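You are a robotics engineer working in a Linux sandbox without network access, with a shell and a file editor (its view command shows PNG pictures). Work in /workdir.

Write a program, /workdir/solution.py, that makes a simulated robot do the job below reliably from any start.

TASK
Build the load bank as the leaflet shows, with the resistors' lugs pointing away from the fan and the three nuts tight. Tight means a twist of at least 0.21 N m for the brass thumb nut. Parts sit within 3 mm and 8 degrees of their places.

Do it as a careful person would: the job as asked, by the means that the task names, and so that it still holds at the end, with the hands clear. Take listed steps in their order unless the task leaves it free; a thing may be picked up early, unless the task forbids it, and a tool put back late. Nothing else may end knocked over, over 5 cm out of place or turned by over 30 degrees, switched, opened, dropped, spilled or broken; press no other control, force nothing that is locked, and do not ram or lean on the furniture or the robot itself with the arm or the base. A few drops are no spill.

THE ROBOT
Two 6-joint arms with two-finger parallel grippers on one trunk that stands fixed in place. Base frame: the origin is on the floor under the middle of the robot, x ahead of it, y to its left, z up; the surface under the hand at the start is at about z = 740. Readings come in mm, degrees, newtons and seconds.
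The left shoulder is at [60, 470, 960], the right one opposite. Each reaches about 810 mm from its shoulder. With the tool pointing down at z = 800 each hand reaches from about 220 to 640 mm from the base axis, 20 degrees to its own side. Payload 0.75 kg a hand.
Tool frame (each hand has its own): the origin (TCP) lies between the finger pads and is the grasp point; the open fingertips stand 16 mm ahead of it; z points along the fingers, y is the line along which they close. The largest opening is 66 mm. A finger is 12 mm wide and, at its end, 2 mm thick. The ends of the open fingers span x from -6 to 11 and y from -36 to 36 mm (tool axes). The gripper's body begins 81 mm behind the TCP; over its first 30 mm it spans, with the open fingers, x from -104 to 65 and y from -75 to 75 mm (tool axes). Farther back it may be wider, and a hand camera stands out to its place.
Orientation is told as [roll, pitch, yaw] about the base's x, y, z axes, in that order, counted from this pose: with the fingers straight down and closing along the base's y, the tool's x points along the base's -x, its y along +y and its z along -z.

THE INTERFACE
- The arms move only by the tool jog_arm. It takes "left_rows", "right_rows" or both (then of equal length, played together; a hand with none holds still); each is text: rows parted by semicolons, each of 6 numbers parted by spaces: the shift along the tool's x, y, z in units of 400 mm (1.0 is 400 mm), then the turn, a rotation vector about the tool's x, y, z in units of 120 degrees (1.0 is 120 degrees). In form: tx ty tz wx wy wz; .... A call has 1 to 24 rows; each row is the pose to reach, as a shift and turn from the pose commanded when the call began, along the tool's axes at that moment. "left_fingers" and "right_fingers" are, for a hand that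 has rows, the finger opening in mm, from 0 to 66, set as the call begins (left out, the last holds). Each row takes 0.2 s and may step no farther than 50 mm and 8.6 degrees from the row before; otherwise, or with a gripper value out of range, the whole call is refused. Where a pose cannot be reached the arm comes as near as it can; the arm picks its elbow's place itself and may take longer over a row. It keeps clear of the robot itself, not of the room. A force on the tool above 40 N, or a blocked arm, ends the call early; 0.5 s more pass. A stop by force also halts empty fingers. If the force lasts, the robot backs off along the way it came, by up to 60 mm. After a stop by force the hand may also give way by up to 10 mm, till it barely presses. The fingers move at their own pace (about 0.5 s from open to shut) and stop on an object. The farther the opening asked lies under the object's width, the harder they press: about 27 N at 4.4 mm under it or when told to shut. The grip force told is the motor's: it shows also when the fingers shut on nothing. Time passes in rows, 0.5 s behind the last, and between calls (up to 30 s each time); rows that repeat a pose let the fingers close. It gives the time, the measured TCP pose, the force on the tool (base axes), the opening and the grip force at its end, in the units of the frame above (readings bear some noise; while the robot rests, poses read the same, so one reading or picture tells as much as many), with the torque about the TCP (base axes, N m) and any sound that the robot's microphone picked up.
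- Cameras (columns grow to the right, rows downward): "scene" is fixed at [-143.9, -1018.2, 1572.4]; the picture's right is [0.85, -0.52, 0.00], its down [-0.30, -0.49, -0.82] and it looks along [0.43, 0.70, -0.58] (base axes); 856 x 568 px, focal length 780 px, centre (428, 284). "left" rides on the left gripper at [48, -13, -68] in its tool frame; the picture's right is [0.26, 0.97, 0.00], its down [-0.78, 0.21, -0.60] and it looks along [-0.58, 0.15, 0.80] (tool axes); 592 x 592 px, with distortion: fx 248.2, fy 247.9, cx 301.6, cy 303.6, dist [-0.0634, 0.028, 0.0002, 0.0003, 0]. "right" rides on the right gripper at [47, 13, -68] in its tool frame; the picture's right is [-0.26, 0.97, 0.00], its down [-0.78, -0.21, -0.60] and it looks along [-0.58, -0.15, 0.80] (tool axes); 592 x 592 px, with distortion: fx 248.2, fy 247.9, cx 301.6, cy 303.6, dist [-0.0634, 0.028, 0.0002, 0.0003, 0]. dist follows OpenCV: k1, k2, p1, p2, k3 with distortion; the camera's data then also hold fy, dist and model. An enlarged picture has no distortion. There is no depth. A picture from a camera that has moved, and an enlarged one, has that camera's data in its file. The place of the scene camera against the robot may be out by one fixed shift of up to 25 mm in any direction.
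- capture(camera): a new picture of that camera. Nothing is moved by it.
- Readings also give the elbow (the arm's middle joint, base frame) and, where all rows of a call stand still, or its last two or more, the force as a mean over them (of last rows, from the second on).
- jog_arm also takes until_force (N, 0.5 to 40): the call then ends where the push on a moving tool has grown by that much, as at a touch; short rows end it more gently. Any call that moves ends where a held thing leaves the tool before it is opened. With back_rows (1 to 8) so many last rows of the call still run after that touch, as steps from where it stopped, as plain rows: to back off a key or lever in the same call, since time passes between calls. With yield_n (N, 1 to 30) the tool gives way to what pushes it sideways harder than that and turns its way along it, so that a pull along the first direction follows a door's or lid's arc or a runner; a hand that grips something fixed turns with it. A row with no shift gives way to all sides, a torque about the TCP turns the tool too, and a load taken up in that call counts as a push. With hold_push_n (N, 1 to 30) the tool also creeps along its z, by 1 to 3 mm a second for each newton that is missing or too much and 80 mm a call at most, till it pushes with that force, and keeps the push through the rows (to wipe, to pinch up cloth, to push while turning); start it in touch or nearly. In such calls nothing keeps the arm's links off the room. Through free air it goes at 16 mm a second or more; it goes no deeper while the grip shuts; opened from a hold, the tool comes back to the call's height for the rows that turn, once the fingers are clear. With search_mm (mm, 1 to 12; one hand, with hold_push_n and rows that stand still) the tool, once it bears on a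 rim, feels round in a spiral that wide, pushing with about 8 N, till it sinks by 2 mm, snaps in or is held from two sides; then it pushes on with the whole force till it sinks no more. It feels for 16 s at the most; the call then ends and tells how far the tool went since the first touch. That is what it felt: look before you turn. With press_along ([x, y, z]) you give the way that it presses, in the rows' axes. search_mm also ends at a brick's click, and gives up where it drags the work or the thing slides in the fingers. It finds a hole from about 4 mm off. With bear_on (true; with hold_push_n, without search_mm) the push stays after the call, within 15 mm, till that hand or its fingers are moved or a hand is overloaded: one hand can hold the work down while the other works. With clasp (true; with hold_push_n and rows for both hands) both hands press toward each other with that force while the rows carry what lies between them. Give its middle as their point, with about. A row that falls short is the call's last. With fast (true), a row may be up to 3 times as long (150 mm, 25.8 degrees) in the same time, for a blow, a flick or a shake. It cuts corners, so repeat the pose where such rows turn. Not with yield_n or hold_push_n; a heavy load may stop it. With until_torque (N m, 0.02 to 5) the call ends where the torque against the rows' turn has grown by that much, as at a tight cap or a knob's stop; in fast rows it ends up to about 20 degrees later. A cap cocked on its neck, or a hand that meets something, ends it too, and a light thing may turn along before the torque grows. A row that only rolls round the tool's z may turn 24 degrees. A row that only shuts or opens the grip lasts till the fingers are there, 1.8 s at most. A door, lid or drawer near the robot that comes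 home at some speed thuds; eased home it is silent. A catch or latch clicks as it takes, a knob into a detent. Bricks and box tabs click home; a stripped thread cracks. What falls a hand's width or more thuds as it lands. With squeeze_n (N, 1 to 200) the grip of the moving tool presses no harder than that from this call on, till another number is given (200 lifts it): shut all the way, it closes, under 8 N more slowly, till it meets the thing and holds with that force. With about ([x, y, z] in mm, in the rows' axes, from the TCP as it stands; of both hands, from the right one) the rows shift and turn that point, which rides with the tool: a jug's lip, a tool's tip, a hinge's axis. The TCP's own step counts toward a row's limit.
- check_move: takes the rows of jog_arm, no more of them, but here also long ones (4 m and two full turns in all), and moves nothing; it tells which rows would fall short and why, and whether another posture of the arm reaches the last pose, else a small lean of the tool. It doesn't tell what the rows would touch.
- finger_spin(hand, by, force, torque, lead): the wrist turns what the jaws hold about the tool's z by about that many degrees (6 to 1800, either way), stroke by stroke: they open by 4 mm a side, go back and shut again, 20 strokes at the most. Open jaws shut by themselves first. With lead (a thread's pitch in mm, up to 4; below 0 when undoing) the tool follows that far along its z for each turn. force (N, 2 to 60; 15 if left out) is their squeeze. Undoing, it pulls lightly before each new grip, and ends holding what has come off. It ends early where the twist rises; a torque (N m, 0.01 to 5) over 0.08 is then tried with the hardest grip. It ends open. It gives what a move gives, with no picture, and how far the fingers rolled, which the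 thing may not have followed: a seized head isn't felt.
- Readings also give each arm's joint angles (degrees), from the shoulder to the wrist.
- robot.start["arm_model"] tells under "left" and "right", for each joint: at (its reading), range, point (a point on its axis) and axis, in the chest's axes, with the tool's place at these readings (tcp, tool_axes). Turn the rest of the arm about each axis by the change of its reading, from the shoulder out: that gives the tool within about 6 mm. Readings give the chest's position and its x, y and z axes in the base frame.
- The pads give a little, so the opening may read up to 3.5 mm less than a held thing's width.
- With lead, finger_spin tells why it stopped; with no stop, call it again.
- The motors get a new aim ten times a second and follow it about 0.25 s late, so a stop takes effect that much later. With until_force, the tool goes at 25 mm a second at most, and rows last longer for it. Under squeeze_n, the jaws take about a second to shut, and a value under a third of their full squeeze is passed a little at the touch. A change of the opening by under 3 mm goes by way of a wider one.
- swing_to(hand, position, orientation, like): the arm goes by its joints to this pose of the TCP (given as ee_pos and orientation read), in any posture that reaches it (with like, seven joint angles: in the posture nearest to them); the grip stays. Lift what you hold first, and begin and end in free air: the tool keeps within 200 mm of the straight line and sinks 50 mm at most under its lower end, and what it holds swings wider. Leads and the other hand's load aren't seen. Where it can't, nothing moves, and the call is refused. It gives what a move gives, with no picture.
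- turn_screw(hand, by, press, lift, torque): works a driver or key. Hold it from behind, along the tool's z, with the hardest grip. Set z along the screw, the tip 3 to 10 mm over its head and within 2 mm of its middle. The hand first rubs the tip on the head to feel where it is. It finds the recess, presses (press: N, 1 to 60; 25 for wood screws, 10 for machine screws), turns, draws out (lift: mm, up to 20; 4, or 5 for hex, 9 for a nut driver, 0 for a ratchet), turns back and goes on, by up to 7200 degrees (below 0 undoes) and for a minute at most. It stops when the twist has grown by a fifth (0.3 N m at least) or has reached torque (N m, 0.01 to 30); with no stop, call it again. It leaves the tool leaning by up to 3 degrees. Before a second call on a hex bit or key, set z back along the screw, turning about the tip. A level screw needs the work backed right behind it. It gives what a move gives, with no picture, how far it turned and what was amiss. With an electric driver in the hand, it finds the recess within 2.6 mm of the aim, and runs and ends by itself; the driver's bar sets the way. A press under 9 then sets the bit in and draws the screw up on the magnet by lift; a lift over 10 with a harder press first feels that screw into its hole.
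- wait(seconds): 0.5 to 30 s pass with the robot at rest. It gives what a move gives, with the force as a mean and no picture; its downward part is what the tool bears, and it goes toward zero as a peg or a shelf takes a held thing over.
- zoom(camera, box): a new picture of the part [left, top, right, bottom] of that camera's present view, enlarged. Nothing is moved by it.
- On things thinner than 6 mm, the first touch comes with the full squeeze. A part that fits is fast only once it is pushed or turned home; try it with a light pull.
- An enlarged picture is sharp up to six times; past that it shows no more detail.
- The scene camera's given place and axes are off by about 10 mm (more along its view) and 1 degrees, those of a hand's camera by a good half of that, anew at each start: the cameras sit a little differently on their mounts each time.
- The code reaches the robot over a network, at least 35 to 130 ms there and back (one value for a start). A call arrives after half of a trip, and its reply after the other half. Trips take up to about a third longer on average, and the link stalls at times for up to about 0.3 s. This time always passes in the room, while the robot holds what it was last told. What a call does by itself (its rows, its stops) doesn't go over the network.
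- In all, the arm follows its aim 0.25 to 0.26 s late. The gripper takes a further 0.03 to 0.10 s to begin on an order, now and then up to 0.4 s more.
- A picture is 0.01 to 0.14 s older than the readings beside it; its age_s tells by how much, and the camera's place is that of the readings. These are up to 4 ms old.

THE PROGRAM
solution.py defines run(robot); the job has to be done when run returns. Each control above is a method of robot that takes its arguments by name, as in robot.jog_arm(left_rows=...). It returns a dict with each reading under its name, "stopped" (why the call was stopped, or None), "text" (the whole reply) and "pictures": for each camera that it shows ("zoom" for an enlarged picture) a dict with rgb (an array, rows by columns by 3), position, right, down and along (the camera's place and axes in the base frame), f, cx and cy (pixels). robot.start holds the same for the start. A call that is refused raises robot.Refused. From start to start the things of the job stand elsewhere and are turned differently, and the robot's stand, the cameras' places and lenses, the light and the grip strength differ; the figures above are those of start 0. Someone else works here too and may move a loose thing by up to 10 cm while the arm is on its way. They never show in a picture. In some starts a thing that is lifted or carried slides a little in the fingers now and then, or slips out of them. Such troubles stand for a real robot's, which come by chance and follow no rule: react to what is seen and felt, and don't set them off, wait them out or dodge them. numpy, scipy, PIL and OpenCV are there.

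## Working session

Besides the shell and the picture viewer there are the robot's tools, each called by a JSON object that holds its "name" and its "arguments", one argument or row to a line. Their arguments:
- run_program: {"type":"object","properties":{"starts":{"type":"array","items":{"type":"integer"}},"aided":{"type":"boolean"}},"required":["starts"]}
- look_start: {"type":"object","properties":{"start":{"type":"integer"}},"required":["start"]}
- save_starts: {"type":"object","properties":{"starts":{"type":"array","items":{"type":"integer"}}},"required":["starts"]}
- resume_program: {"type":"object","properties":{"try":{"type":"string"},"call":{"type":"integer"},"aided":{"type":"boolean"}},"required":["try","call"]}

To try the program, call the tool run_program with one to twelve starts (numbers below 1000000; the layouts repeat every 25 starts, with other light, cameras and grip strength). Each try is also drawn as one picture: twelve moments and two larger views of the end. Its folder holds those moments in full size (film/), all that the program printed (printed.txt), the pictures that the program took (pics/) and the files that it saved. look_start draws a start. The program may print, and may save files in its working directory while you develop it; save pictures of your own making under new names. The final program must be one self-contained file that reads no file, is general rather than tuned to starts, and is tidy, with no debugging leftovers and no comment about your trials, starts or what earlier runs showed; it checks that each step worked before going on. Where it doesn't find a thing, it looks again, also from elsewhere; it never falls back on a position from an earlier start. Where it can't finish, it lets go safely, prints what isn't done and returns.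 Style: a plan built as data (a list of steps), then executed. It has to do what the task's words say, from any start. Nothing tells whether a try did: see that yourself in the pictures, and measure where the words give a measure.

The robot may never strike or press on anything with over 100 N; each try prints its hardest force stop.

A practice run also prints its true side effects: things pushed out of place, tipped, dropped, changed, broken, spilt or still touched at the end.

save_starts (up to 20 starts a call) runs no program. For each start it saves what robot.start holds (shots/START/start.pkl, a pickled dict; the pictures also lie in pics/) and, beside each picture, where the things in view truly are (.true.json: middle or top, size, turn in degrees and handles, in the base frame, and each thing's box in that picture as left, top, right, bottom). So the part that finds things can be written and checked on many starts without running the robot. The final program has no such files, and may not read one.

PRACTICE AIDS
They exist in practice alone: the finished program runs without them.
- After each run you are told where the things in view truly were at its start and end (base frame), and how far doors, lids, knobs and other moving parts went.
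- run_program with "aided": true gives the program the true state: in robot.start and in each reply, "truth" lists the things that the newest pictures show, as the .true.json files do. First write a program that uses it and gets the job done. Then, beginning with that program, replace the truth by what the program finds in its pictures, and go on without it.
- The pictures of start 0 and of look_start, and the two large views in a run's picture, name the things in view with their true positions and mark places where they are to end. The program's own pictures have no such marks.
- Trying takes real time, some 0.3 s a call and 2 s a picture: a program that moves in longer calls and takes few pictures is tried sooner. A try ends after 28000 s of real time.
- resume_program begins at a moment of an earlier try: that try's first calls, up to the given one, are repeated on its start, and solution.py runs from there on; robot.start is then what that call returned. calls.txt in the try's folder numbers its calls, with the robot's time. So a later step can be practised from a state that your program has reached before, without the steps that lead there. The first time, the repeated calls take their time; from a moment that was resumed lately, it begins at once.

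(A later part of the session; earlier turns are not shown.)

```bash
cd /workdir; cat src/70_cell.py src/75_watch.py
```

```text
# ======================================================================================
# Getting about.
# ======================================================================================

def aim(arm, point, lean=0.0, yaw=0.0):
    """A tool pose at a point of the robot's frame, leaning away from the arm's shoulder."""
    away = heading(np.asarray(point) - SHOULDER[arm.name])
    return shift(point) @ turn(Z, away) @ turn(Y, -lean) @ turn(Z, yaw) @ DOWN


class Cell:
    """The robot, its two arms and what is known about the things on the bench."""

    def __init__(self, robot):
        self.robot, self.last, self.things = robot, dict(robot.start), []
        self.arms = [Arm(self, name) for name in ("right", "left")]
        self.active, self.failures, self.looks = None, [], 0

    def call(self, control, **arguments):
        reply = getattr(self.robot, control)(**arguments)
        self.last.update(reply)
        return reply

    def note(self, kind, arm, **details):
        pass

    @staticmethod
    def rest_posture(arm):
        return joint_angles(arm.name, aim(arm, (270, 440 * arm.side, 1070)))

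    def wake(self):
        """Calibrates each hand's camera and finds the kit with it."""
        for arm in self.arms:
            arm.set_command(self.rest_posture(arm))
        for arm in self.arms:
            s = arm.side
            for point, lean, yaw in (((330, 250 * s, 990), -10, 40 * s), ((380, 330 * s, 1000), -15, 0)):
                arm.sweep(joint_angles(arm.name, aim(arm, point, lean, yaw)))
                if arm.calibrate_camera() > 0.7:
                    break
            for point, lean, yaw in (((400, 130 * s, 1060), -8, -20 * s), ((400, 60 * s, 1040), 0, 30 * s),
                                     ((430, 260 * s, 1080), 0, -50 * s)):
                arm.sweep(joint_angles(arm.name, aim(arm, point, lean, yaw)))
                arm.deviation = Deviation(arm.name, np.eye(4))
                picture = arm.picture()
                frame = find_kit(picture)
                if frame is not None:
                    arm.deviation = Deviation(arm.name, frame)
                    if arm.register(picture, rough=True):
                        arm.register(picture)
                        arm.board = board_colour(picture, plan_grid(BOARD_X, BOARD_Y, 0, 5))
                        break
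            else:
                raise Stuck(f"the {arm.name} hand cannot find the kit")
            self.active = arm
            self.park(arm)

    def lowest(self, arm, T, holding=True):
        """Height of the lowest point of the hand and of what it holds."""
        points = hand_shape(round(arm.width), arm.camera_y).corners
        if holding and arm.held is not None:
            points = np.r_[points, apply(arm.in_hand, arm.held.shape.corners)]
        return apply(T, points)[:, 2].min()

    def raised(self, arm, T, level):
        """Joints at which the hand is over T and clears a level; drawn in if the reach needs it."""
        T = shift(max(0, level - self.lowest(arm, T)) * Z) @ T
        inward = unit((apply(inv(arm.deviation.frame), SHOULDER[arm.name]) - place(T)) * (1, 1, 0))
        qs = arm.joints(shift(np.outer(np.arange(0, 200, 6), inward)) @ T)
        return qs[np.argmax(qs[:, 2] > min(JOINT_LOW[2] + 4, arm.joints(T)[2] + 30))]

    def route(self, arm, q, level):
        """Joint waypoints: up to the level, across, and down to q."""
        ends = arm.pose, arm.deviation.true(links(arm.name, q)[-1])
        ramps = []
        for T, end in zip(ends, (arm.q, q)):
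            low = self.lowest(arm, T)
            heights = np.linspace(low, level, int((level - low) / 25) + 2)[1:] if level > low + 3 else []
            ramps.append([end] + [self.raised(arm, T, z) for z in heights])
        return np.array(ramps[0] + ramps[1][::-1])

    def route_room(self, arm, path, width):
        """The least clearance on a path, leaving out what its ends have to put up with."""
        space, rooms = Space(self.things, [arm.held]), []
        for q, T in zip(path, arm.deviation.true(links(arm.name, path)[-1])):
            room = space.room(arm, T, width, q)
            if arm.held is not None:
                room = min(room, space.around(arm.held.shape, T @ arm.in_hand))
            rooms.append(room)
        gone = np.r_[0, np.cumsum(arm.lengths(path))]
        ends = np.minimum(rooms[0] + 0.1 * gone, rooms[-1] + 0.1 * (gone[-1] - gone))
        return np.min(np.where(np.array(rooms) < ends - 1, rooms, 30))

    def travel(self, arm, q, width=None):
        """Brings an arm to the joint angles, high enough to pass over everything."""
        if self.active not in (None, arm):
            self.park(self.active)
        self.active = arm
        far = arm.lengths(np.array([arm.q, q]))[0] > 90
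        best = -np.inf, None
        for level in (0, 60)[2 * far:] + (112, 165, 205, 250):
            corners = self.route(arm, q, level)
            room = self.route_room(arm, arm.spaced(corners, 16), max(width or 0, arm.width))
            best = max(best, (room, corners), key=lambda option: option[0])
            if room > 14:
                break
        self.note("travel", arm, room=best[0], level=level)
        speed = 26 if arm.held is not None else 36
        arm.follow(arm.spaced(best[1], speed, ease=True), fingers=width)

    def look_at(self, point, distance=350, yaw=0, arms=None):
        """Brings a camera over a point, with the hand turned by about yaw. Gives its arm."""
        yaws, leans, extras = np.mgrid[-90:91:15, -25:46:5, 0:121:40].reshape(3, -1)
        R = turn(Z, yaw + yaws) @ turn(Y, -leans) @ DOWN
        slant = angle_between(R[:, :3, :3] @ CLEAR_VIEW, -Z)
        options = []
        for arm in arms or self.arms:
            tools = shift(point) @ R @ shift(-place(arm.mount) - np.outer(distance + extras, CLEAR_VIEW))
            qs = arm.joints(tools)
            costs = (strain(qs) + np.square(slant / 30) + np.square(yaws / 50) + extras / 80
                     + 0.3 * (arm is not self.active))
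            options += [(cost, arm, T, q) for cost, T, q in zip(costs, tools, qs) if np.isfinite(cost)]
        space = Space(self.things)
        for _, arm, T, q in sorted(options, key=lambda option: option[0]):
            if self.lowest(arm, T) > 110 and space.room(arm, T, OPEN, q) > 18:
                self.travel(arm, q, OPEN)
                return arm
        return None

    def park(self, arm):
        self.travel(arm, self.rest_posture(arm))
        self.active = None


class Stuck(Exception):
    """The job cannot go on."""


# ======================================================================================
# Keeping track of the parts.
# ======================================================================================

# Places to look at and turns of the hand: first those that cover the board, then others.
OVERVIEW = [((-75, y, 0), 0) for y in (340, 170, 0, -170, -340)]
FURTHER = ([((50, y, 0), 0) for y in (-260, -90, 90, 260)] + [((-110, 470, 0), 0), ((-110, -470, 0), 0)]
           + [((x, y, 0), yaw) for yaw in (50, -50) for x in (-130, 30) for y in (-400, -200, 0, 200, 400)])


class Watcher(Cell):
    """Finds the parts, and notices when they are no longer where they were."""

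    @property
    def loose(self):
        return [thing for thing in self.things if thing.step is None]

    def lacking(self, kind=None):
        """Whether fewer parts (of a kind) are known than the kit has."""
        return any(sum(thing.kind is k for thing in self.things) < k.count
                   for k in ([kind] if kind else KINDS.values()))

    def sight(self, arm, thing, reach=14):
        """Fits a resting thing in a close picture."""
        picture = arm.close_up(thing.corners, reach)
        if picture is None:
            return Fit(thing.pose)
        arm.aimed(picture, thing)
        ray = unit(thing.middle - picture.eye)
        guesses = [shift(d * ray) @ thing.pose for d in (0, -3, 3, -7, 7)]
        slack = 2 if abs(thing.pose[2, 2]) > 0.99 else 6
        prior = information(8, 8, 4, slack, slack, 8)
        fit = find_shape(picture, TUBE if thing.shape is RESISTOR else thing.shape, guesses, reach, prior)
        if thing.shape is RESISTOR and fit.quality > 0.4:
            fit.pose = self.with_lugs(thing, picture, fit.pose)
        self.note("sight", arm, name=thing.kind.name, quality=fit.quality, fit=fit.pose, guess=thing.pose)
        return fit

    @staticmethod
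    def with_lugs(thing, picture, T):
        """A tube's pose with its lugs where the picture, or else an earlier one, has them."""
        turned, plainness = find_lugs(picture, T)
        if plainness > min(thing.lugs, 0.15) or angle_between(turned[:3, 0], T[:3, 0]) < 12:
            thing.lugs = max(thing.lugs, plainness)
            return turned
        return T

    def note_tint(self, arm, thing, picture):
        red, squareness = tube_redness(picture, thing.pose)
        thing.tints.append((red - (arm.board[0] - arm.board[1]), squareness))

    def notice(self, arm, centre, radius):
        """Brings the map up to date within a radius. Gives the spots that it cannot explain."""
        self.looks += 1
        picture = arm.picture()
        arm.register(picture)
        board = board_colour(picture, plan_grid(BOARD_X, BOARD_Y, 0, 4))
        arm.board = arm.board if board is None else board
        picture.blockers = picture.blockers[:1]
        view = PlanView(picture, arm.board)
        for thing in self.loose:
            presence = view.presence(thing)
            if presence is not None and thing.rise <= 45 and (presence < 0.55 or thing.kind.name == "bush" and not looks_like(
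                    thing.kind, picture, thing.pose, arm.board)):
                self.look_again(arm, thing)
        for thing in self.things:
            view.cover(thing)
        puzzles = []
        while (spot := view.next_spot(centre, radius)) is not None and len(puzzles) < 10:
            close = arm.close_up(np.array([spot, spot + (picture.eye - spot) * 0.1]), 72)
            thing = close and identify(view, arm.aimed(close, Thing(None, None)), spot)
            self.note("spot", arm, spot=spot, name=thing and thing.kind.name, fit=thing and thing.pose)
            if thing is None:
                puzzles.append(spot)
                continue
            if thing.shape is RESISTOR:
                thing.pose = self.with_lugs(thing, close, thing.pose)
            if self.enter(thing):
                view.cover(thing)
        for thing in self.loose:
            if thing.shape is RESISTOR:
                self.note_tint(arm, thing, arm.aimed(picture, thing))
        return [spot for spot in puzzles if view.seen[view.index(spot)]]

    def look_again(self, arm, thing):
        """Keeps a doubtful thing in the map only if a close picture shows it."""
        fit = self.sight(arm, thing)
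        if fit.quality > thing.kind.plain - 0.05:
            thing.pose = levelled(thing.kind, grounded(thing.shape, fit.pose, place(arm.pose @ arm.mount)))
        else:
            self.things.remove(thing)

    def enter(self, thing):
        """Puts a thing into the map, in place of loose ones that would lie inside it."""
        inside = [other for other in self.things if gap(thing.shape, thing.pose, other.shape, other.pose) < -4]
        if any(other.step or other.shape.radius > 1.5 * thing.shape.radius for other in inside):
            return False
        self.things = [other for other in self.things if other not in inside] + [thing]
        return True

    def search(self, views, enough, distance=350):
        """Looks at one place after another, and closely at what puzzles it, until enough()."""
        puzzles = []
        for point, yaw in views:
            if enough():
                return
            arm = self.look_at(np.array(point, float), distance, yaw)
            puzzles += self.notice(arm, np.array(point), 330) if arm else []
        visited = []
        for spot in puzzles:
            taken = [thing.middle for thing in self.things] + visited
            if not enough() and len(visited) < 5 and all(norm((spot - p)[:2]) > 35 for p in taken):
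                visited.append(spot)
                arm = self.look_at(spot, 280)
                if arm:
                    self.notice(arm, spot, 140)

    def survey(self):
        self.search(OVERVIEW, lambda: not self.lacking() and self.looks >= len(OVERVIEW))
        self.search(FURTHER[:6], lambda: not self.lacking())

    def seek(self, kind, near=None):
        """Looks for the missing parts of a kind: where one was last, then all over."""
        def enough():
            return not self.lacking(kind)

        if near is not None:
            self.search([(np.r_[near[:2], 0] + off, yaw) for off, yaw in (
                ((0, 0, 0), 0), ((-70, 90, 0), 25), ((-70, -90, 0), -25))], enough, 320)
        self.search(OVERVIEW, enough)
        self.search(FURTHER[:6], enough)
        self.search(FURTHER[6:], enough, 290)

    def tell_colours(self):
        """Looks from the side at each resistor that has been seen from above only."""
        for off in (0, 190), (0, -190), (-150, 0):
            for thing in self.loose:
                if thing.shape is RESISTOR and thing in self.things and max(s for _, s in thing.tints) < 0.34:
                    self.search([(np.r_[thing.middle[:2] + off, 0], 0)], lambda: False)
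```

```bash
cd /workdir; cat src/80_hands.py src/85_nuts.py
```

```text
# ======================================================================================
# Taking parts and putting them in.
# ======================================================================================

class Handler(Watcher):
    """The moves of one carry."""

    def check_hold(self, arm, also=np.zeros((0, 3))):
        """Measures how the held thing lies in the fingers, in a picture that also holds some
        points. Gives the picture, or None if the thing cannot be made out."""
        thing, tool = arm.held, arm.pose
        pose, pinch = tool @ arm.in_hand, apply(tool, GRIP)
        picture = arm.aimed(arm.close_up(np.r_[apply(pose, thing.shape.corners), also], 9), thing)
        M = both(tool).T @ carried(pinch - place(pose))
        prior = M.T @ information(3, 0.4, 3, 1.5, 8, 3) @ M
        fit = Fit(pose)
        for reach, angles in (8, (0, -4, 4, -9, 9, -16, 16)), (15, range(-48, 49, 6)):
            if fit.quality < 0.55:
                guesses = about(pinch, turn(tool[:3, 1], np.array(angles, float))) @ pose
                other = find_shape(picture, thing.shape, guesses, reach, prior, tool[:3, [0, 2]].T, tries=5)
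                fit = max(fit, other, key=lambda f: f.quality)
        self.note("hold", arm, name=thing.kind.name, quality=fit.quality, fit=fit.pose, guess=pose)
        if fit.quality < 0.4:
            return None
        thing.pose, arm.in_hand = fit.pose, inv(tool) @ fit.pose
        return picture

    def take(self, leg):
        """Picks the thing up. Tells whether it is in the hand."""
        arm, thing = leg.arm, leg.thing
        planned = thing.pose @ leg.grasp
        clear = max(45, thing.corners[:, 2].max() + 12 - apply(planned, GRIP)[2], thing.rise)
        self.travel(arm, self.raised(arm, planned, self.lowest(arm, planned) + clear), leg.opening)
        arm.register(arm.picture())
        fit = self.sight(arm, thing)
        if fit.quality < 0.45:
            self.failures.append(planned)
            self.things.remove(thing)
            self.seek(thing.kind, thing.middle)
            return False
        thing.pose = fit.pose
        goal = thing.pose @ leg.grasp
        change = difference(goal, planned)
        if norm(change[:2]) > 9 or norm(change[3:]) > 12:
            return False
        self.failures.append(planned)
        above = max(22, min(clear, thing.corners[:, 2].max() + 8 - apply(goal, GRIP)[2]))
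        arm.line(up(above, goal))
        arm.settle(up(above, goal), (1.3, 1.3, 4, 2, 2, 2), tries=4)
        arm.line(up(1, goal), 6)
        arm.settle(goal, (1, 1, 0.8, 1.5, 1.5, 1.5), tries=5)
        self.note("at grasp", arm, goal=goal)
        in_hand = inv(arm.pose) @ thing.pose
        arm.fingers(0, rows=3)
        self.note("shut", arm, force=arm.read("gripper_force"))
        if not leg.width - 5 < arm.width < leg.width + 3:
            arm.fingers(leg.opening)
            arm.line(up(above, goal))
            return False
        self.failures.pop()
        arm.in_hand = shift(0, -apply(in_hand, apply(leg.grasp, GRIP))[1], 0) @ in_hand
        arm.held, arm.held_width, rise = thing, arm.width, thing.rise
        arm.line(up(rise, goal), 10 if rise <= 45 else 6)
        picture = self.check_hold(arm)
        if picture and thing.shape is RESISTOR:
            self.note_tint(arm, thing, picture)
        return True

    def descend(self, arm, tool, step=6.0):
        """Lowers the tool to a pose. Gives by how much it stays above it."""
        arm.line(tool, step)
        self.note("descend", arm, goal=tool)
        return place(arm.pose)[2] - place(tool)[2]

    def release(self, arm, rise):
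        tool, width = arm.pose, arm.held_width
        arm.held.pose, arm.held = tool @ arm.in_hand, None
        arm.fingers(width + 10.5, rows=3)
        self.note("released", arm)
        arm.line(up(rise, tool))

    def set_down(self, arm, station):
        """Leaves the held thing at a station on the board."""
        thing = arm.held
        self.travel(arm, arm.joints(up(30, station.pose @ inv(arm.in_hand))))
        arm.register(arm.picture())
        self.check_hold(arm)
        goal = station.pose @ inv(arm.in_hand)
        goal = up(max(0, 0.5 - self.lowest(arm, goal, holding=False)), goal)
        arm.line(up(8, goal))
        arm.settle(up(8, goal), (3, 3, 3, 1, 1, 3), tries=3)
        for depth in (-1.5, -5, -9):
            if self.descend(arm, up(depth, goal), 3) > 1.5:
                break
        self.release(arm, station.rise)
        thing.pose = levelled(thing.kind, up(-thing.corners[:, 2].min(), thing.pose))

    def put_away(self, leg, origin):
        """Sets down what the hand holds in an open place, or else where it came from."""
        station = Planner(self.arms, self.things, leg.thing).drop_off(leg)
        self.set_down(leg.arm, station or Station(origin))

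    def can_bring(self, arm, poses):
        """Whether the held thing, as it now lies in the fingers, can be brought to the poses."""
        tools, space = np.array(poses) @ inv(arm.in_hand), Space(self.things, [arm.held])
        qs = arm.joints(tools)
        return (np.all((qs > JOINT_LOW - 3) & (qs < JOINT_HIGH + 3))
                and min(space.room(arm, T, arm.width, q) for T, q in zip(tools, qs)) > 0.5)

    def lead_in(self, arm, step, entry, rest):
        """Brings the held part over its rod or pocket and a short way in. Tells whether it is."""
        guide = np.array([np.r_[place(entry)[:2], step.entry - 30]])
        depth = min(8.0, place(entry)[2] - place(rest)[2] + 1.5)
        for dx, dy in (0, 0), (0, 0), (0.9, 0), (-0.9, 0), (0, 0.9), (0, -0.9):
            self.travel(arm, arm.joints(up(16, entry) @ inv(arm.in_hand)))
            arm.register(arm.picture(), BASE)
            picture = self.check_hold(arm, guide)
            if picture is None or not self.can_bring(arm, [up(5, entry), rest]):
                return False
            arm.register(picture, BASE)
            goal = shift(dx, dy, 5) @ entry @ inv(arm.in_hand)
            arm.line(goal, 5)
            left = arm.settle(goal, (0.45, 0.45, 2.5, 1.2, 1.2, 1.2), apply(arm.in_hand, step.mouth), tries=14)
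            self.note("lined up", arm, left=left, goal=goal)
            before = arm.in_hand
            self.check_hold(arm, guide)
            if left > 3.5 or norm(apply(arm.in_hand, step.mouth) - apply(before, step.mouth)) > 1.2:
                continue
            arm.plunge(apply(arm.pose @ arm.in_hand, step.mouth)[2] - step.entry + depth)
            if step.tighten:
                self.catch_thread(arm, step)
            self.check_hold(arm, guide)
            beside, above, turned = step.miss(arm.held.pose)
            self.note("led in", arm, beside=beside, depth=step.entry - step.floor - above, turned=turned)
            if beside < 4 and step.floor + above < step.entry - 0.55 * depth:
                return True
            arm.line(up(18, arm.pose), 6)
        return False

    def catch_thread(self, arm, step):
        """Turns a nut a little while it bears on its rod."""
        for angles in np.linspace(-6, -48, 8), np.linspace(6, 48, 8):
            path = arm.joints(up(-1.5, about(place(step.seat), turn(Z, angles)) @ arm.pose))
            space = Space(self.things, [arm.held])
            if np.isfinite(strain(path)).all() and space.room(
                    arm, arm.deviation.true(links(arm.name, path[-1])[-1]), arm.width, path[-1]) > 3:
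                return arm.follow(path)

    def lower(self, arm, step, rest):
        """Takes a part that its rod or pocket leads down to where it is to be let go."""
        for _ in range(3):
            goal = rest @ inv(arm.in_hand)
            left = place(arm.pose)[2] - place(goal)[2]
            heights = [*np.linspace(left, 11, int(left / 40) + 2)[1:]] * bool(left > 20) + [-1.5]
            for height in heights:
                if self.descend(arm, up(height, goal), 6 if height > 0 else 3) > 7:
                    break
                if height == 11:
                    arm.settle(up(height, goal), (0.9, 0.9, 3, 1.2, 1.2, 1.5), apply(arm.in_hand, step.mouth), 4)
            self.check_hold(arm)
            if place(arm.held.pose)[2] < place(rest)[2] + 2.5:
                return
            goal = up(place(arm.held.pose)[2] - place(rest)[2] + 2.5, rest) @ inv(arm.in_hand)
            arm.settle(goal, (0.5, 0.5, 1.5, 1, 1, 1.2), apply(arm.in_hand, step.mouth), tries=6)

    def put_in(self, leg, step):
        """Builds the held part in and lets it go. Tells whether it came so far."""
        arm, rest = leg.arm, leg.station.pose
        seat = up(step.seat[2, 3] - rest[2, 3], rest)
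        if not self.lead_in(arm, step, up(step.entry - step.floor, seat), rest):
            self.failures.append(rest @ leg.grasp)
            return False
        if not step.tighten:
            self.lower(arm, step, rest)
        self.release(arm, leg.station.rise)
        leg.thing.pose = rest if step.tighten else seat
        return True

    def inspect(self, step, thing, arm=None):
        """Looks for a part at its seat, from where an arm is and then from elsewhere. Marks it
        as built in if it is; else notes where it is, or takes it out of the map."""
        expected, seen = thing.pose, None
        for yaw in (None, 0, 45, -45)[arm is None:]:
            if yaw is not None:
                arm = self.look_at(thing.middle, 215, yaw)
                if arm is None:
                    continue
            arm.register(arm.picture(), BASE)
            fit = self.sight(arm, thing, 9)
            self.note("inspect", arm, quality=fit.quality, count=fit.count, miss=step.miss(fit.pose))
            if fit.quality > thing.kind.plain - 0.1 and fit.count > 25:
                if step.is_met_by(fit.pose):
                    thing.pose, thing.step = expected, step
                    return True
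                if seen is not None:
                    break
                seen = fit.pose
        if seen is None:
            self.things.remove(thing)
        else:
            thing.pose = seen
        return False


# ======================================================================================
# Turning the nuts.
# ======================================================================================

TIGHT, AMPLE = 0.21, 0.29  # N m: what the job asks for, and where the hand stops turning
NUT_OPENING, NUT_GRIP = 39.0, 7.2  # the fingers' opening, and their tips' height on the nut


class Nut:
    """A nut on its rod, and the hand that turns it."""

    def __init__(self, cell, thing):
        self.cell, self.thing, self.step = cell, thing, thing.step
        self.free = [0.1]  # twist readings while it runs freely
        options = []
        for arm in cell.arms:
            away = heading(thing.middle - apply(inv(arm.deviation.frame), SHOULDER[arm.name]))
            for lean in range(0, 25):
                R = turn(Z, away) @ turn(Y, -lean) @ DOWN
                q = arm.joints(shift(thing.middle + 4 * Z) @ R @ shift(-GRIP))
                options.append((strain(q) + lean / 7 + 0.2 * (arm is not cell.active), arm, R))
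        _, self.arm, self.attitude = min(options, key=lambda option: option[0])

    def tool(self, roll, across=0.0):
        """The pose with the fingertips at the nut, its axis a little across from the tool's."""
        return (shift(place(self.thing.pose) + NUT_GRIP * Z) @ self.attitude @ turn(Z, roll)
                @ shift(-across, 0, -GRIP[2]))

    @property
    def gap(self):
        return place(self.thing.pose)[2] - self.step.floor

    def measure(self):
        """Finds the nut against the hand."""
        fit = self.cell.sight(self.arm, self.thing, 7)
        if fit.quality < 0.4:
            raise Stopped("the nut cannot be made out")
        self.thing.pose = shift(apply(fit.pose, (0, 0, NUT_HEIGHT)) - NUT_HEIGHT * Z)

    def approach(self, roll):
        """Brings the open fingers down round the nut."""
        arm, cell = self.arm, self.cell
        cell.travel(arm, cell.raised(arm, self.tool(roll), place(self.thing.pose)[2] + 30), NUT_OPENING + 6)
        arm.register(arm.picture(), BASE)
        self.measure()
        arm.line(up(14, self.tool(roll)))
        arm.settle(up(14, self.tool(roll)), (1.5, 1.5, 3, 1.5, 1.5, 3), tries=4)
        arm.line(up(1, self.tool(roll)), 5)

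    def grip(self, roll, across=0.0):
        """Rolls the open hand round, centres it on the nut and shuts it."""
        arm = self.arm
        arm.roll(roll - arm.q[5] + arm.joints(self.tool(0))[5])
        for _ in range(3):
            self.measure()
            goal, before = self.tool(roll, across), arm.pose
            left = arm.settle(goal, (0.55, 0.55, 1.3, 1.2, 1.2, 6), GRIP[2] * Z, tries=8)
            if left < 1.6 and norm(place(arm.pose) - place(before)) < 5:
                break
        arm.fingers(0)
        self.cell.note("nut grip", arm, gap=self.gap, left=left, force=arm.read("gripper_force"))
        if not 24 < arm.width < 30:
            raise Stopped("the fingers did not shut on the nut")

    def let_go(self):
        self.arm.fingers(NUT_OPENING)

    def stroke(self, press):
        """Spins the nut by the wrist's whole range. Tells whether it began to resist."""
        arm, twists = self.arm, []
        self.grip(-161)
        width, count = arm.width, 14 if self.gap < 2.4 else 7
        if press:
            arm.plunge(press)
        for _ in range(count):
            arm.roll(321 / count)
            twists.append(arm.twist)
            resists = arm.twist > np.median(self.free) + 0.11
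            if resists or arm.width < width - 1.6:
                break
            self.free.append(arm.twist)
        self.cell.note("stroke", arm, twists=np.array(twists), off=difference(arm.pose, self.tool(0))[:3])
        self.let_go()
        return resists

    def back_off(self):
        self.grip(140)
        self.arm.roll(-200)
        self.let_go()

    def pull(self):
        """Turns the nut in small steps, held in the middle of the pads, until the twist is ample
        or the fingers begin to slip. Gives the greatest twist that it bore."""
        arm, free = self.arm, np.median(self.free)
        self.grip(-45, GRIP[0])
        width, start, twists = arm.width, apply(arm.pose, GRIP), [0.0]
        for roll in range(-40, 71, 5):
            arm.follow(arm.joints(self.tool(roll, GRIP[0]))[None])
            twists.append(arm.twist - free)
            best = np.convolve(twists, (0.5, 0.5), "valid")
            stalled = best.max() > 0.16 and len(best) - np.argmax(best) > 5
            strays = arm.width < width - 0.9 or norm((apply(arm.pose, GRIP) - start)[:2]) > 3.2
            if best.max() > AMPLE or stalled or strays:
                break
        self.cell.note("pull", arm, twists=np.array(twists), free=free, width=width, off=apply(arm.pose, GRIP) - start)
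        self.let_go()
        return best.max()

    def screw(self):
        """Runs the nut down and pulls it tight. Tells whether it is seated and tight."""
        self.approach(-45 if self.gap < 1.5 else -161)
        gaps, best, pulls = [], 0.0, 0
        resists = self.gap < 1.5 and self.step.title in self.cell.tight
        while len(gaps) < 22 and pulls < 4 and best < AMPLE - 0.02:
            if resists:
                twist = self.pull()
                if twist > 0.13 and self.gap > 2.5:
                    self.back_off()
                    gaps.append(self.gap)
                elif twist > 0.13:
                    best, pulls = max(best, twist), pulls + 1
                    continue
            idle = len(gaps) >= 3 and gaps[-3] - self.gap < 0.7
            resists = self.stroke(press=4 if idle else 2 if len(gaps) < 2 else 0)
            gaps.append(self.gap)
        self.arm.fingers(NUT_OPENING + 6)
        self.arm.line(up(22, self.arm.pose))
        self.cell.note("nut done", self.arm, best=best, gap=self.gap)
        return best > TIGHT + 0.015
```

```bash
cd /workdir; cat src/90_job.py; cat dev/log.py dev/see.py dev/load.py dev/mkstate.py; ./build.sh dev/logs.py
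```

```text
# ======================================================================================
# Working through the steps.
# ======================================================================================

class Builder(Handler):
    """Does the steps one by one, and deals with what goes wrong on the way."""

    def __init__(self, robot):
        super().__init__(robot)
        self.tight, self.in_reach, self.carry_on = set(), {}, None

    def planner(self, thing, things=None):
        return Planner(self.arms, self.things if things is None else things, thing, self.failures)

    def candidates(self, step):
        """The loose things that suit a step, in groups: first those that need no turning over."""
        fitting = [thing for thing in self.loose if thing.kind is step.kind]
        if step.redness is not None and fitting:
            return [[min(fitting, key=lambda thing: abs(thing.redness - step.redness))]]
        level = [thing for thing in fitting if thing.pose[2, 2] * step.seat[2, 2] > 0.4]
        return [level, [thing for thing in fitting if thing not in level]]

    def choose(self, step):
        """The next carry toward a step: of its own part, or of a thing that is in the way."""
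        if self.lacking(step.kind) and (step.redness is not None or not self.candidates(step)[0]):
            self.seek(step.kind)
        if step.redness is not None:
            self.tell_colours()
            if self.lacking(step.kind):
                raise Stuck("a resistor cannot be found")
        groups = self.candidates(step)
        for thing in self.loose:
            if gap(step.kind.shape, step.seat, thing.shape, thing.pose) < 3 and not any(thing in g for g in groups):
                return self.planner(thing).aside([place(step.seat)]), None
        for group in groups:
            legs = [leg for leg in (self.planner(thing).plan(step.goals()) for thing in group) if leg]
            if legs:
                return min(legs, key=lambda leg: leg.cost - 3 * (leg.thing.rise > 45)), step.goals()
        for thing in (thing for group in groups for thing in group):
            points = thing.middle, place(step.seat)
            near = sorted((min(norm(other.middle - p) for p in points), k) for k, other in enumerate(self.loose))
            for other in (self.loose[k] for distance, k in near if 0 < distance < 170):
                if self.planner(thing, [t for t in self.things if t is not other]).plan(step.goals()):
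                    leg = self.planner(other).aside(points)
                    if leg:
                        return leg, None
        return None, None

    def early_leg(self, step):
        """A carry that fetches a part which the growing stack would shut in, or None."""
        later = STEPS[STEPS.index(step) + 1:]
        for thing in self.loose:
            uses = [s for s in later if s.kind is thing.kind
                    and (s.seat[2, 2] > 0) == (thing.pose[2, 2] > -0.4 or thing.kind.name != "bush")]
            key = tuple((thing.middle / 12).round())
            if not uses or thing.middle[0] < -170 or abs(thing.middle[1]) > 290 or key in self.in_reach:
                continue
            stack = [Thing(s.kind, s.seat) for s in STEPS[:STEPS.index(uses[-1])]]
            self.in_reach[key] = self.planner(thing, stack).aside()
            if self.in_reach[key] is None or self.in_reach[key].cost > 6:
                leg = self.planner(thing).aside([(x, 0, 0) for x in (0, 100)])
                if leg:
                    del self.in_reach[key]
                    return leg
        return None

    def carry(self, leg, goals, step):
        """Looks at the thing from above, takes it, and builds it in or sets it down."""
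        arm, thing = leg.arm, leg.thing
        self.note("leg", arm, name=thing.kind.name, lean=(lean_of(thing.pose @ leg.grasp), lean_of(leg.station.pose @ leg.grasp)), seat=leg.station.seat, station=leg.station.pose, cost=leg.cost, pick=thing.pose)
        known = [(other, other.pose) for other in self.things]
        if self.look_at(thing.middle, 240, heading((thing.pose @ leg.grasp)[:3, 1]) - 90, [arm]):
            self.notice(arm, thing.middle, 150)
        if thing not in self.things:
            return self.seek(thing.kind, thing.middle)
        if len(known) != len(self.things) or any(other.pose is not pose for other, pose in known):
            leg = self.planner(thing).plan(goals) if goals else self.planner(thing).solve([leg.station])
        origin = thing.pose
        if leg is None or not self.take(leg):
            return None
        self.carry_on = leg, origin
        if not leg.station.seat:
            self.set_down(leg.arm, leg.station)
        elif any(thing in group for group in self.candidates(step)) and self.put_in(leg, step):
            if not self.inspect(step, thing, leg.arm) and thing not in self.things:
                self.seek(thing.kind, thing.middle)
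        else:
            self.put_away(leg, origin)

    def recover(self, step, trouble):
        """Gets the hand clear after a bump or a slip, and looks what has become of things."""
        arm = self.active
        print(f"{step.title}: {str(trouble)[:70]}; looking again")
        thing, where = arm.held, apply(arm.pose, GRIP)
        if isinstance(trouble, Slipped):
            arm.held = None
            self.things.remove(thing)
        elif thing is None and 8 < arm.width and arm.read("gripper_force") > 5:
            arm.fingers(arm.width + 11)
        if arm.held is not None:
            thing.pose = arm.pose @ arm.in_hand
            arm.line(up(min(thing.rise, 30 if thing.rise <= 45 else 150), arm.pose), 6)
            self.failures.append(self.carry_on[0].station.pose @ self.carry_on[0].grasp)
            return self.put_away(*self.carry_on)
        arm.follow(arm.spaced(np.array([arm.q, self.raised(arm, arm.pose, self.lowest(arm, arm.pose) + 30)]), 8))
        if thing is not None and thing.kind is step.kind and norm((where - place(step.seat))[:2]) < 100:
            thing.pose = up(8 * step.tighten, step.seat)
            self.things.append(thing)
            self.inspect(step, thing)
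        if thing is not None:
            self.seek(thing.kind, where)

    def built(self, step):
        return next((thing for thing in self.things if thing.step is step), None)

    def advance(self, step):
        """Does the next thing toward a step."""
        if self.built(step):
            if Nut(self, self.built(step)).screw():
                self.tight.add(step.title)
            return
        for thing in self.loose:
            if thing.kind is step.kind and step.is_met_by(thing.pose) and self.inspect(step, thing):
                return
        leg, goals = self.early_leg(step), None
        if leg is None:
            leg, goals = self.choose(step)
        if leg is None:
            raise Stuck(f"no {step.kind.name} can be found and brought to its place")
        self.carry(leg, goals, step)

    def is_done(self, step):
        return self.built(step) is not None and (not step.tighten or step.title in self.tight)

    def do(self, step):
        self.note("step", self.arms[0], title=step.title)
        trouble = None
        for _ in range(16):
            try:
                if trouble is not None:
                    self.recover(step, trouble)
                    trouble = None
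                if self.is_done(step):
                    return
                self.advance(step)
            except Stopped as new:
                trouble = new
        if not self.is_done(step):
            raise Stuck("it did not work out in many tries")

    def finish(self):
        """Leaves the hands empty and clear."""
        for _ in range(4):
            try:
                arm = self.active
                if arm is not None and arm.held is not None:
                    self.put_away(*self.carry_on)
                if arm is not None:
                    self.park(arm)
                return
            except Slipped:
                self.active.held = None
            except Stopped:
                continue


def run(robot):
    builder = Builder(robot)
    try:
        builder.wake()
        builder.survey()
        for step in STEPS:
            builder.do(step)
    except (Stuck, Stopped, robot.Refused) as reason:
        print(f"Giving up: {reason}")
    builder.finish()
    left = [step.title for step in STEPS if not builder.is_done(step)]
    print("Not done: " + "; ".join(left) if left else "The load bank is built and its nuts are tight.")
exec(open('/workdir/dev/load.py').read())
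def load(run): return pickle.load(open(glob.glob(f'/workdir/runs/{run}/log.pkl')[0],'rb'))
def r1(x): return ' '.join('%.1f'%v for v in np.ravel(x))
def brief(L,kinds=None,t0=0,t1=1e9):
    last=None
    for i,e in enumerate(L):
        k=e['kind']
        if (kinds and k not in kinds) or not t0<=e['t']<=t1 or (not kinds and k in('follow','trim','picture','travel','released','step')): continue
        if e['tag']!=last: print('##',e['tag']); last=e['tag']
        s='%d %.0f %s %s '%(i,e['t'],e['h'][0],k)
        if k in('sight','hold'):
            d=difference(e['fit'],e['guess'])
            if k=='hold': d=both(e['pose']).T@d
            s+='q%.2f '%e['quality']+r1(d)
        elif k=='register': s+='q%.2f n%d '%(e['quality'],e['count'])+r1(difference(e['fit']@e['pose'],e['pose']))
        elif k in('at grasp','lined up','descend'): s+=r1(difference(e['pose'],e['goal']))+' F'+str(np.round(e['F']))
        elif k=='plunge': s+=r1(e['moved'])+' F'+str(np.round(e['F']))
        elif k=='leg': s+='%s c%.1f '%(e['name'],e['cost'])+str(place(e['pick']).round())+str(np.round(e['lean']))+(' seat' if e['seat'] else str(place(e['station'])))
        elif k=='shut': s+='w%.1f f%.1f'%(e['w'],e['force'])
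        elif k=='spot': s+=str(e['spot'][:2])+(' %s %s tilt %.0f'%(e['name'],place(e['fit']).round(),angle_between(e['fit'][:3,2],Z)) if e['name'] else '')
        elif k in('stroke','pull'): s+=' '.join('%d'%(100*x) for x in e['twists'])+' off '+r1(e['off'])+' w%.1f'%e['w']+(' free %.2f'%e['free'] if k=='pull' else '')
        elif k in('follow','trim','picture','released'): s+=r1(place(e['pose']))+' F'+str(np.round(e['F']))+' w%.1f'%e['w']
        else: s+=' '.join('%s=%s'%(a,np.round(b,2) if not isinstance(b,(str,type(None))) else b) for a,b in e.items() if a not in('kind','tag','h','t','call','reading','command','mount','w','F','M','pose','frame','truth'))
        print(s)
if __name__=='__main__' and len(sys.argv)>1 and sys.argv[0].endswith('log.py'):
    brief(load(sys.argv[1]),sys.argv[2].split(',') if len(sys.argv)>2 and sys.argv[2] else None,*map(float,sys.argv[3:]))
# see.py RUN idx... : the picture at or before each log index, with the fit of that entry
exec(open('/workdir/dev/log.py').read().split("if __name__")[0])
L=load(sys.argv[1]); ims=[]
for i in map(int,sys.argv[2:]):
    e=L[i]; j=max(k for k in range(i+1) if L[k]['kind']=='picture'); p=pic_of(L[j])
    items=[(KIT,e['fit'])] if e['kind']=='register' else [(KINDS[e['name']].shape,e['fit'])] if e.get('name') and e.get('fit') is not None else []
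    ims.append(draw(p,items,'%d %s'%(i,e['kind'])))
tile(ims,min(4,len(ims)),450 if len(ims)>2 else 600)
import glob,pickle,sys,time
for f in sorted(glob.glob('/workdir/src/*.py')): exec(compile(open(f).read(),f,'exec'))
np.set_printoptions(precision=2,suppress=True,linewidth=200)
def draw(pic,items,label=''):
    im=cv2.resize(pic.rgb,None,fx=2,fy=2,interpolation=cv2.INTER_CUBIC)
    for k,(shape,T) in enumerate(items):
        for u in pic.edges(shape,T)[1]: cv2.circle(im,(int((u[0]*2+.5)*16),int((u[1]*2+.5)*16)),36,[(255,0,0),(0,0,255),(255,0,255)][k%3],-1,cv2.LINE_AA,4)
    cv2.putText(im,label,(8,40),0,1.3,(255,255,0),3)
    return im
def tile(ims,cols,size,out='/workdir/pics/m.png'):
    ims=[cv2.resize(i,(size,size),interpolation=cv2.INTER_AREA) for i in ims]; ims+=[np.zeros_like(ims[0])]*(-len(ims)%cols)
    cv2.imwrite(out,np.vstack([np.hstack(ims[i:i+cols]) for i in range(0,len(ims),cols)])[...,::-1])
def given(d):
    U,_,V=np.linalg.svd(np.c_[d['right'],d['down'],d['along']]); T=shift(d['position']); T[:3,:3]=U@V; return T
def pic_of(e):
    d=dict(e['data']); d['rgb']=cv2.imdecode(np.frombuffer(d['jpg'],np.uint8),1) if d.get('jpg') else d['rgb']
    p=Picture(d,e['pose']@e['mount']); p.blockers=[(fingers(e['w']),e['pose'],1.5)]; return p
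import sys,base64,pickle
b=open(f'/workdir/runs/{sys.argv[1]}/state_{sys.argv[2]}.pkl','rb').read(); print('resume call',pickle.loads(b)['call'])
open('/workdir/dev/state.py','w').write('STATE=%r\nCOUNT=%s\n'%(base64.b64encode(b).decode(),sys.argv[3] if len(sys.argv)>3 else 99))
2337 solution.py
```

{"name": "run_program", "arguments": {
  "starts": [1,5,3,12],
  "aided": true
}}

```text
start 1: the program ran to its end; ended at 940 s after 703 calls; force stops 6, the hardest at 40 N; side effects: none; picture: runs/016_start1/film.png
truly, at the start (base frame, mm): ceramic bush middle [302.0, -48.0, 748.0], turned -77.0 degrees; ceramic bush middle [395.0, -270.0, 758.0], turned 180.0 degrees; green resistor middle [467.0, 264.0, 793.0], turned -54.0 degrees; ceramic bush middle [402.0, 65.0, 756.0], turned 110.0 degrees; ceramic bush middle [395.0, -330.0, 758.0], turned 180.0 degrees; brown resistor middle [563.0, -403.0, 793.0], turned 140.0 degrees; ceramic bush middle [387.0, 298.0, 756.0], turned 150.0 degrees; ceramic bush middle [395.0, -390.0, 758.0], turned 180.0 degrees; black resistor middle [495.0, 71.0, 793.0], turned -50.0 degrees; red tie bar middle [595.0, 160.0, 763.0], turned -90.0 degrees; cooling fan middle [619.0, -67.0, 778.0], turned -93.0 degrees; brass thumb nut middle [377.0, -173.0, 755.0], turned -168.0 degrees; brass thumb nut middle [300.0, -266.0, 747.0], turned -29.0 degrees; brass thumb nut middle [472.0, -261.0, 755.0], turned -101.0 degrees; load bank kit board middle [495.0, -90.0, 750.0], turned -90.0 degrees; load bank base middle [520.0, -90.0, 818.0], turned -90.0 degrees
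truly, at the end (base frame, mm): ceramic bush middle [506.0, -67.0, 766.0], turned 78.0 degrees; ceramic bush middle [516.0, -3.0, 859.0], turned -38.0 degrees; green resistor middle [510.0, -2.0, 813.0], turned -98.0 degrees; ceramic bush middle [516.0, -3.0, 766.0], turned 41.0 degrees; brown resistor middle [500.0, -65.0, 813.0], turned -100.0 degrees; ceramic bush middle [495.0, -131.0, 766.0], turned 140.0 degrees; black resistor middle [490.0, -130.0, 813.0], turned -100.0 degrees; red tie bar middle [506.0, -67.0, 871.0], turned -100.0 degrees; cooling fan middle [571.0, -79.0, 788.0], turned -100.0 degrees; brass thumb nut middle [516.0, -4.0, 884.0], turned 45.0 degrees; brass thumb nut middle [300.0, -266.0, 747.0], turned -29.0 degrees; brass thumb nut middle [472.0, -261.0, 755.0], turned -101.0 degrees
tie bar over the rods: stopped in row 3 (left hand): the force on the tool passed its limit a; looking again
nut tight on the left rod: stopped in row 12 (right hand): the force on the tool passed its limit; looking again
nut tight on the left rod: stopped in row 2 (right hand): the force on the tool passed its limit ; looking again
nut tight on the left rod: stopped in row 7 (right hand): the force on the tool passed its limit ; looking again
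nut tight on the left rod: stopped in row 10 (right hand): the force on the tool passed its limit; looking again
nut tight on the left rod: the nut cannot be made out; looking again
nut tight on the left rod: the nut cannot be made out; looking again
nut tight on the left rod: the nut cannot be made out; looking again
nut tight on the left rod: the nut cannot be made out; looking again
nut tight on the left rod: the nut cannot be made out; looking again
nut tight on the left rod: the nut cannot be made out; looking again
nut tight on the left rod: the nut cannot be made out; looking again
nut tight on the left rod: the nut cannot be made out; looking again
nut tight on the left rod: the nut cannot be made out; looking again
nut tight on the left rod: the nut cannot be made out; looking again
Giving up: it did not work out in many tries
Not done: nut tight on the left rod; nut tight on the middle rod; nut tight on the right rod
steps [66, 102, 147, 224, 301, 362, 409, 446, 498, 539, 588, 705] legs 15 events [(616, 'stopped in row|'), (779, 'stopped in row|'), (780, 'stopped (right|'), (829, 'stopped in row|'), (859, 'stopped in row|'), (888, 'stopped in row|')] nuts []

start 5: the program ran to its end; ended at 1539 s after 1295 calls; force stops 0; side effects: none; picture: runs/016_start5/film.png
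truly, at the start (base frame, mm): ceramic bush middle [494.0, 26.0, 756.0], turned 157.0 degrees; ceramic bush middle [345.0, -320.0, 758.0], turned 180.0 degrees; green resistor middle [407.0, 241.0, 793.0], turned 157.0 degrees; ceramic bush middle [319.0, 138.0, 756.0], turned 65.0 degrees; ceramic bush middle [345.0, -380.0, 758.0], turned 180.0 degrees; brown resistor middle [308.0, -260.0, 793.0], turned -115.0 degrees; ceramic bush middle [350.0, 197.0, 756.0], turned -105.0 degrees; ceramic bush middle [345.0, -440.0, 758.0], turned 180.0 degrees; black resistor middle [607.0, 46.0, 793.0], turned 94.0 degrees; red tie bar middle [545.0, 110.0, 763.0], turned -90.0 degrees; cooling fan middle [501.0, -293.0, 778.0], turned -138.0 degrees; brass thumb nut middle [277.0, 54.0, 755.0], turned -167.0 degrees; brass thumb nut middle [601.0, -230.0, 755.0], turned -125.0 degrees; brass thumb nut middle [499.0, -435.0, 755.0], turned -9.0 degrees; load bank kit board middle [445.0, -140.0, 750.0], turned -90.0 degrees; load bank base middle [470.0, -140.0, 818.0], turned -90.0 degrees
truly, at the end (base frame, mm): ceramic bush middle [443.0, -75.0, 766.0], turned 141.0 degrees; ceramic bush middle [443.0, -141.0, 859.0], turned -180.0 degrees; green resistor middle [437.0, -75.0, 813.0], turned -90.0 degrees; ceramic bush middle [443.0, -141.0, 766.0], turned -8.0 degrees; brown resistor middle [436.0, -141.0, 813.0], turned -90.0 degrees; ceramic bush middle [444.0, -206.0, 766.0], turned -14.0 degrees; black resistor middle [437.0, -206.0, 813.0], turned -89.0 degrees; red tie bar middle [443.0, -141.0, 871.0], turned -89.0 degrees; cooling fan middle [510.0, -140.0, 788.0], turned -89.0 degrees; brass thumb nut middle [443.0, -76.0, 881.0], turned 174.0 degrees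; brass thumb nut middle [444.0, -206.0, 881.0], turned 153.0 degrees; brass thumb nut middle [443.0, -141.0, 881.0], turned 44.0 degrees
The load bank is built and its nuts are tight.
steps [68, 101, 183, 228, 273, 333, 382, 483, 522, 557, 610, 681, 915, 1196] legs 17 events [] nuts [0.3, 0.3, 0.3]

start 3: the program ran to its end; ended at 1477 s after 1218 calls; force stops 1, the hardest at 40 N; side effects: none; picture: runs/016_start3/film.png
truly, at the start (base frame, mm): ceramic bush middle [596.0, -52.0, 756.0], turned -128.0 degrees; ceramic bush middle [345.0, -220.0, 758.0], turned 180.0 degrees; green resistor middle [403.0, 127.0, 793.0], turned -33.0 degrees; ceramic bush middle [423.0, 322.0, 756.0], turned 122.0 degrees; ceramic bush middle [345.0, -280.0, 758.0], turned 180.0 degrees; brown resistor middle [313.0, -431.0, 793.0], turned 6.0 degrees; ceramic bush middle [497.0, 150.0, 756.0], turned 179.0 degrees; ceramic bush middle [345.0, -340.0, 758.0], turned 180.0 degrees; black resistor middle [605.0, 77.0, 793.0], turned 145.0 degrees; red tie bar middle [545.0, 210.0, 763.0], turned -90.0 degrees; cooling fan middle [599.0, -217.0, 778.0], turned -63.0 degrees; brass thumb nut middle [293.0, 46.0, 755.0], turned -26.0 degrees; brass thumb nut middle [608.0, 143.0, 755.0], turned -62.0 degrees; brass thumb nut middle [287.0, -306.0, 755.0], turned -177.0 degrees; load bank kit board middle [445.0, -40.0, 750.0], turned -90.0 degrees; load bank base middle [470.0, -40.0, 818.0], turned -90.0 degrees
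truly, at the end (base frame, mm): ceramic bush middle [448.0, -107.0, 766.0], turned -69.0 degrees; green resistor middle [445.0, 23.0, 813.0], turned -91.0 degrees; ceramic bush middle [452.0, 23.0, 766.0], turned -135.0 degrees; brown resistor middle [451.0, -48.0, 813.0], turned 8.0 degrees; ceramic bush middle [450.0, -42.0, 766.0], turned 72.0 degrees; ceramic bush middle [448.0, -107.0, 859.0], turned -107.0 degrees; black resistor middle [441.0, -106.0, 813.0], turned -92.0 degrees; red tie bar middle [451.0, -43.0, 871.0], turned -92.0 degrees; cooling fan middle [516.0, -44.0, 788.0], turned 89.0 degrees; brass thumb nut middle [452.0, 23.0, 881.0], turned -42.0 degrees; brass thumb nut middle [450.0, -42.0, 881.0], turned -78.0 degrees; brass thumb nut middle [448.0, -107.0, 881.0], turned 146.0 degrees
nut tight on the left rod: the nut slipped out of the fingers; looking again
nut tight on the left rod: stopped in row 1 (left hand): the held thing left the tool; the comman; looking again
nut tight on the left rod: stopped in row 3 (left hand): the force on the tool passed its limit a; looking again
nut tight on the middle rod: the nut slipped out of the fingers; looking again
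nut tight on the middle rod: stopped in row 1 (right hand): the held thing left the tool; the comma; looking again
The load bank is built and its nuts are tight.
steps [63, 107, 161, 210, 255, 300, 355, 448, 496, 536, 598, 628, 984, 1229] legs 18 events [(647, 'stopped in row|'), (809, 'stopped in row|'), (810, 'stopped (left |'), (843, 'stopped in row|'), (1005, 'stopped in row|')] nuts [0.28, 0.31, 0.29]

start 12: the program ran to its end; ended at 1696 s after 1388 calls; force stops 1, the hardest at 40 N; side effects: none; picture: runs/016_start12/film.png
truly, at the start (base frame, mm): ceramic bush middle [383.0, 179.0, 756.0], turned 179.0 degrees; ceramic bush middle [345.0, -270.0, 758.0], turned -180.0 degrees; green resistor middle [439.0, 61.0, 793.0], turned 98.0 degrees; ceramic bush middle [326.0, 262.0, 756.0], turned 111.0 degrees; ceramic bush middle [345.0, -330.0, 758.0], turned -180.0 degrees; brown resistor middle [298.0, -22.0, 793.0], turned 20.0 degrees; ceramic bush middle [278.0, -88.0, 756.0], turned -121.0 degrees; ceramic bush middle [345.0, -390.0, 758.0], turned -180.0 degrees; black resistor middle [296.0, 148.0, 793.0], turned -173.0 degrees; red tie bar middle [545.0, 160.0, 763.0], turned -90.0 degrees; cooling fan middle [606.0, -160.0, 778.0], turned -102.0 degrees; brass thumb nut middle [387.0, 267.0, 755.0], turned -143.0 degrees; brass thumb nut middle [391.0, 127.0, 755.0], turned -74.0 degrees; brass thumb nut middle [274.0, 82.0, 755.0], turned 142.0 degrees; load bank kit board middle [445.0, -90.0, 750.0], turned -90.0 degrees; load bank base middle [470.0, -90.0, 818.0], turned -90.0 degrees
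truly, at the end (base frame, mm): ceramic bush middle [442.0, -26.0, 766.0], turned -29.0 degrees; green resistor middle [435.0, -26.0, 813.0], turned -89.0 degrees; ceramic bush middle [444.0, -156.0, 766.0], turned 119.0 degrees; brown resistor middle [435.0, -92.0, 813.0], turned -89.0 degrees; ceramic bush middle [443.0, -91.0, 766.0], turned -120.0 degrees; ceramic bush middle [443.0, -156.0, 859.0], turned -135.0 degrees; black resistor middle [436.0, -156.0, 813.0], turned -90.0 degrees; red tie bar middle [443.0, -90.0, 871.0], turned 91.0 degrees; cooling fan middle [509.0, -89.0, 788.0], turned -90.0 degrees; brass thumb nut middle [444.0, -155.0, 882.0], turned 44.0 degrees; brass thumb nut middle [443.0, -91.0, 881.0], turned -77.0 degrees; brass thumb nut middle [442.0, -26.0, 881.0], turned -4.0 degrees
nut tight on the left rod: stopped in row 1 (right hand): the force on the tool passed its limit ; looking again
The load bank is built and its nuts are tight.
steps [65, 104, 210, 251, 348, 489, 538, 581, 632, 680, 713, 975, 1222, 1444] legs 18 events [(1179, 'stopped in row|')] nuts [0.31, 0.3, 0.32]
```

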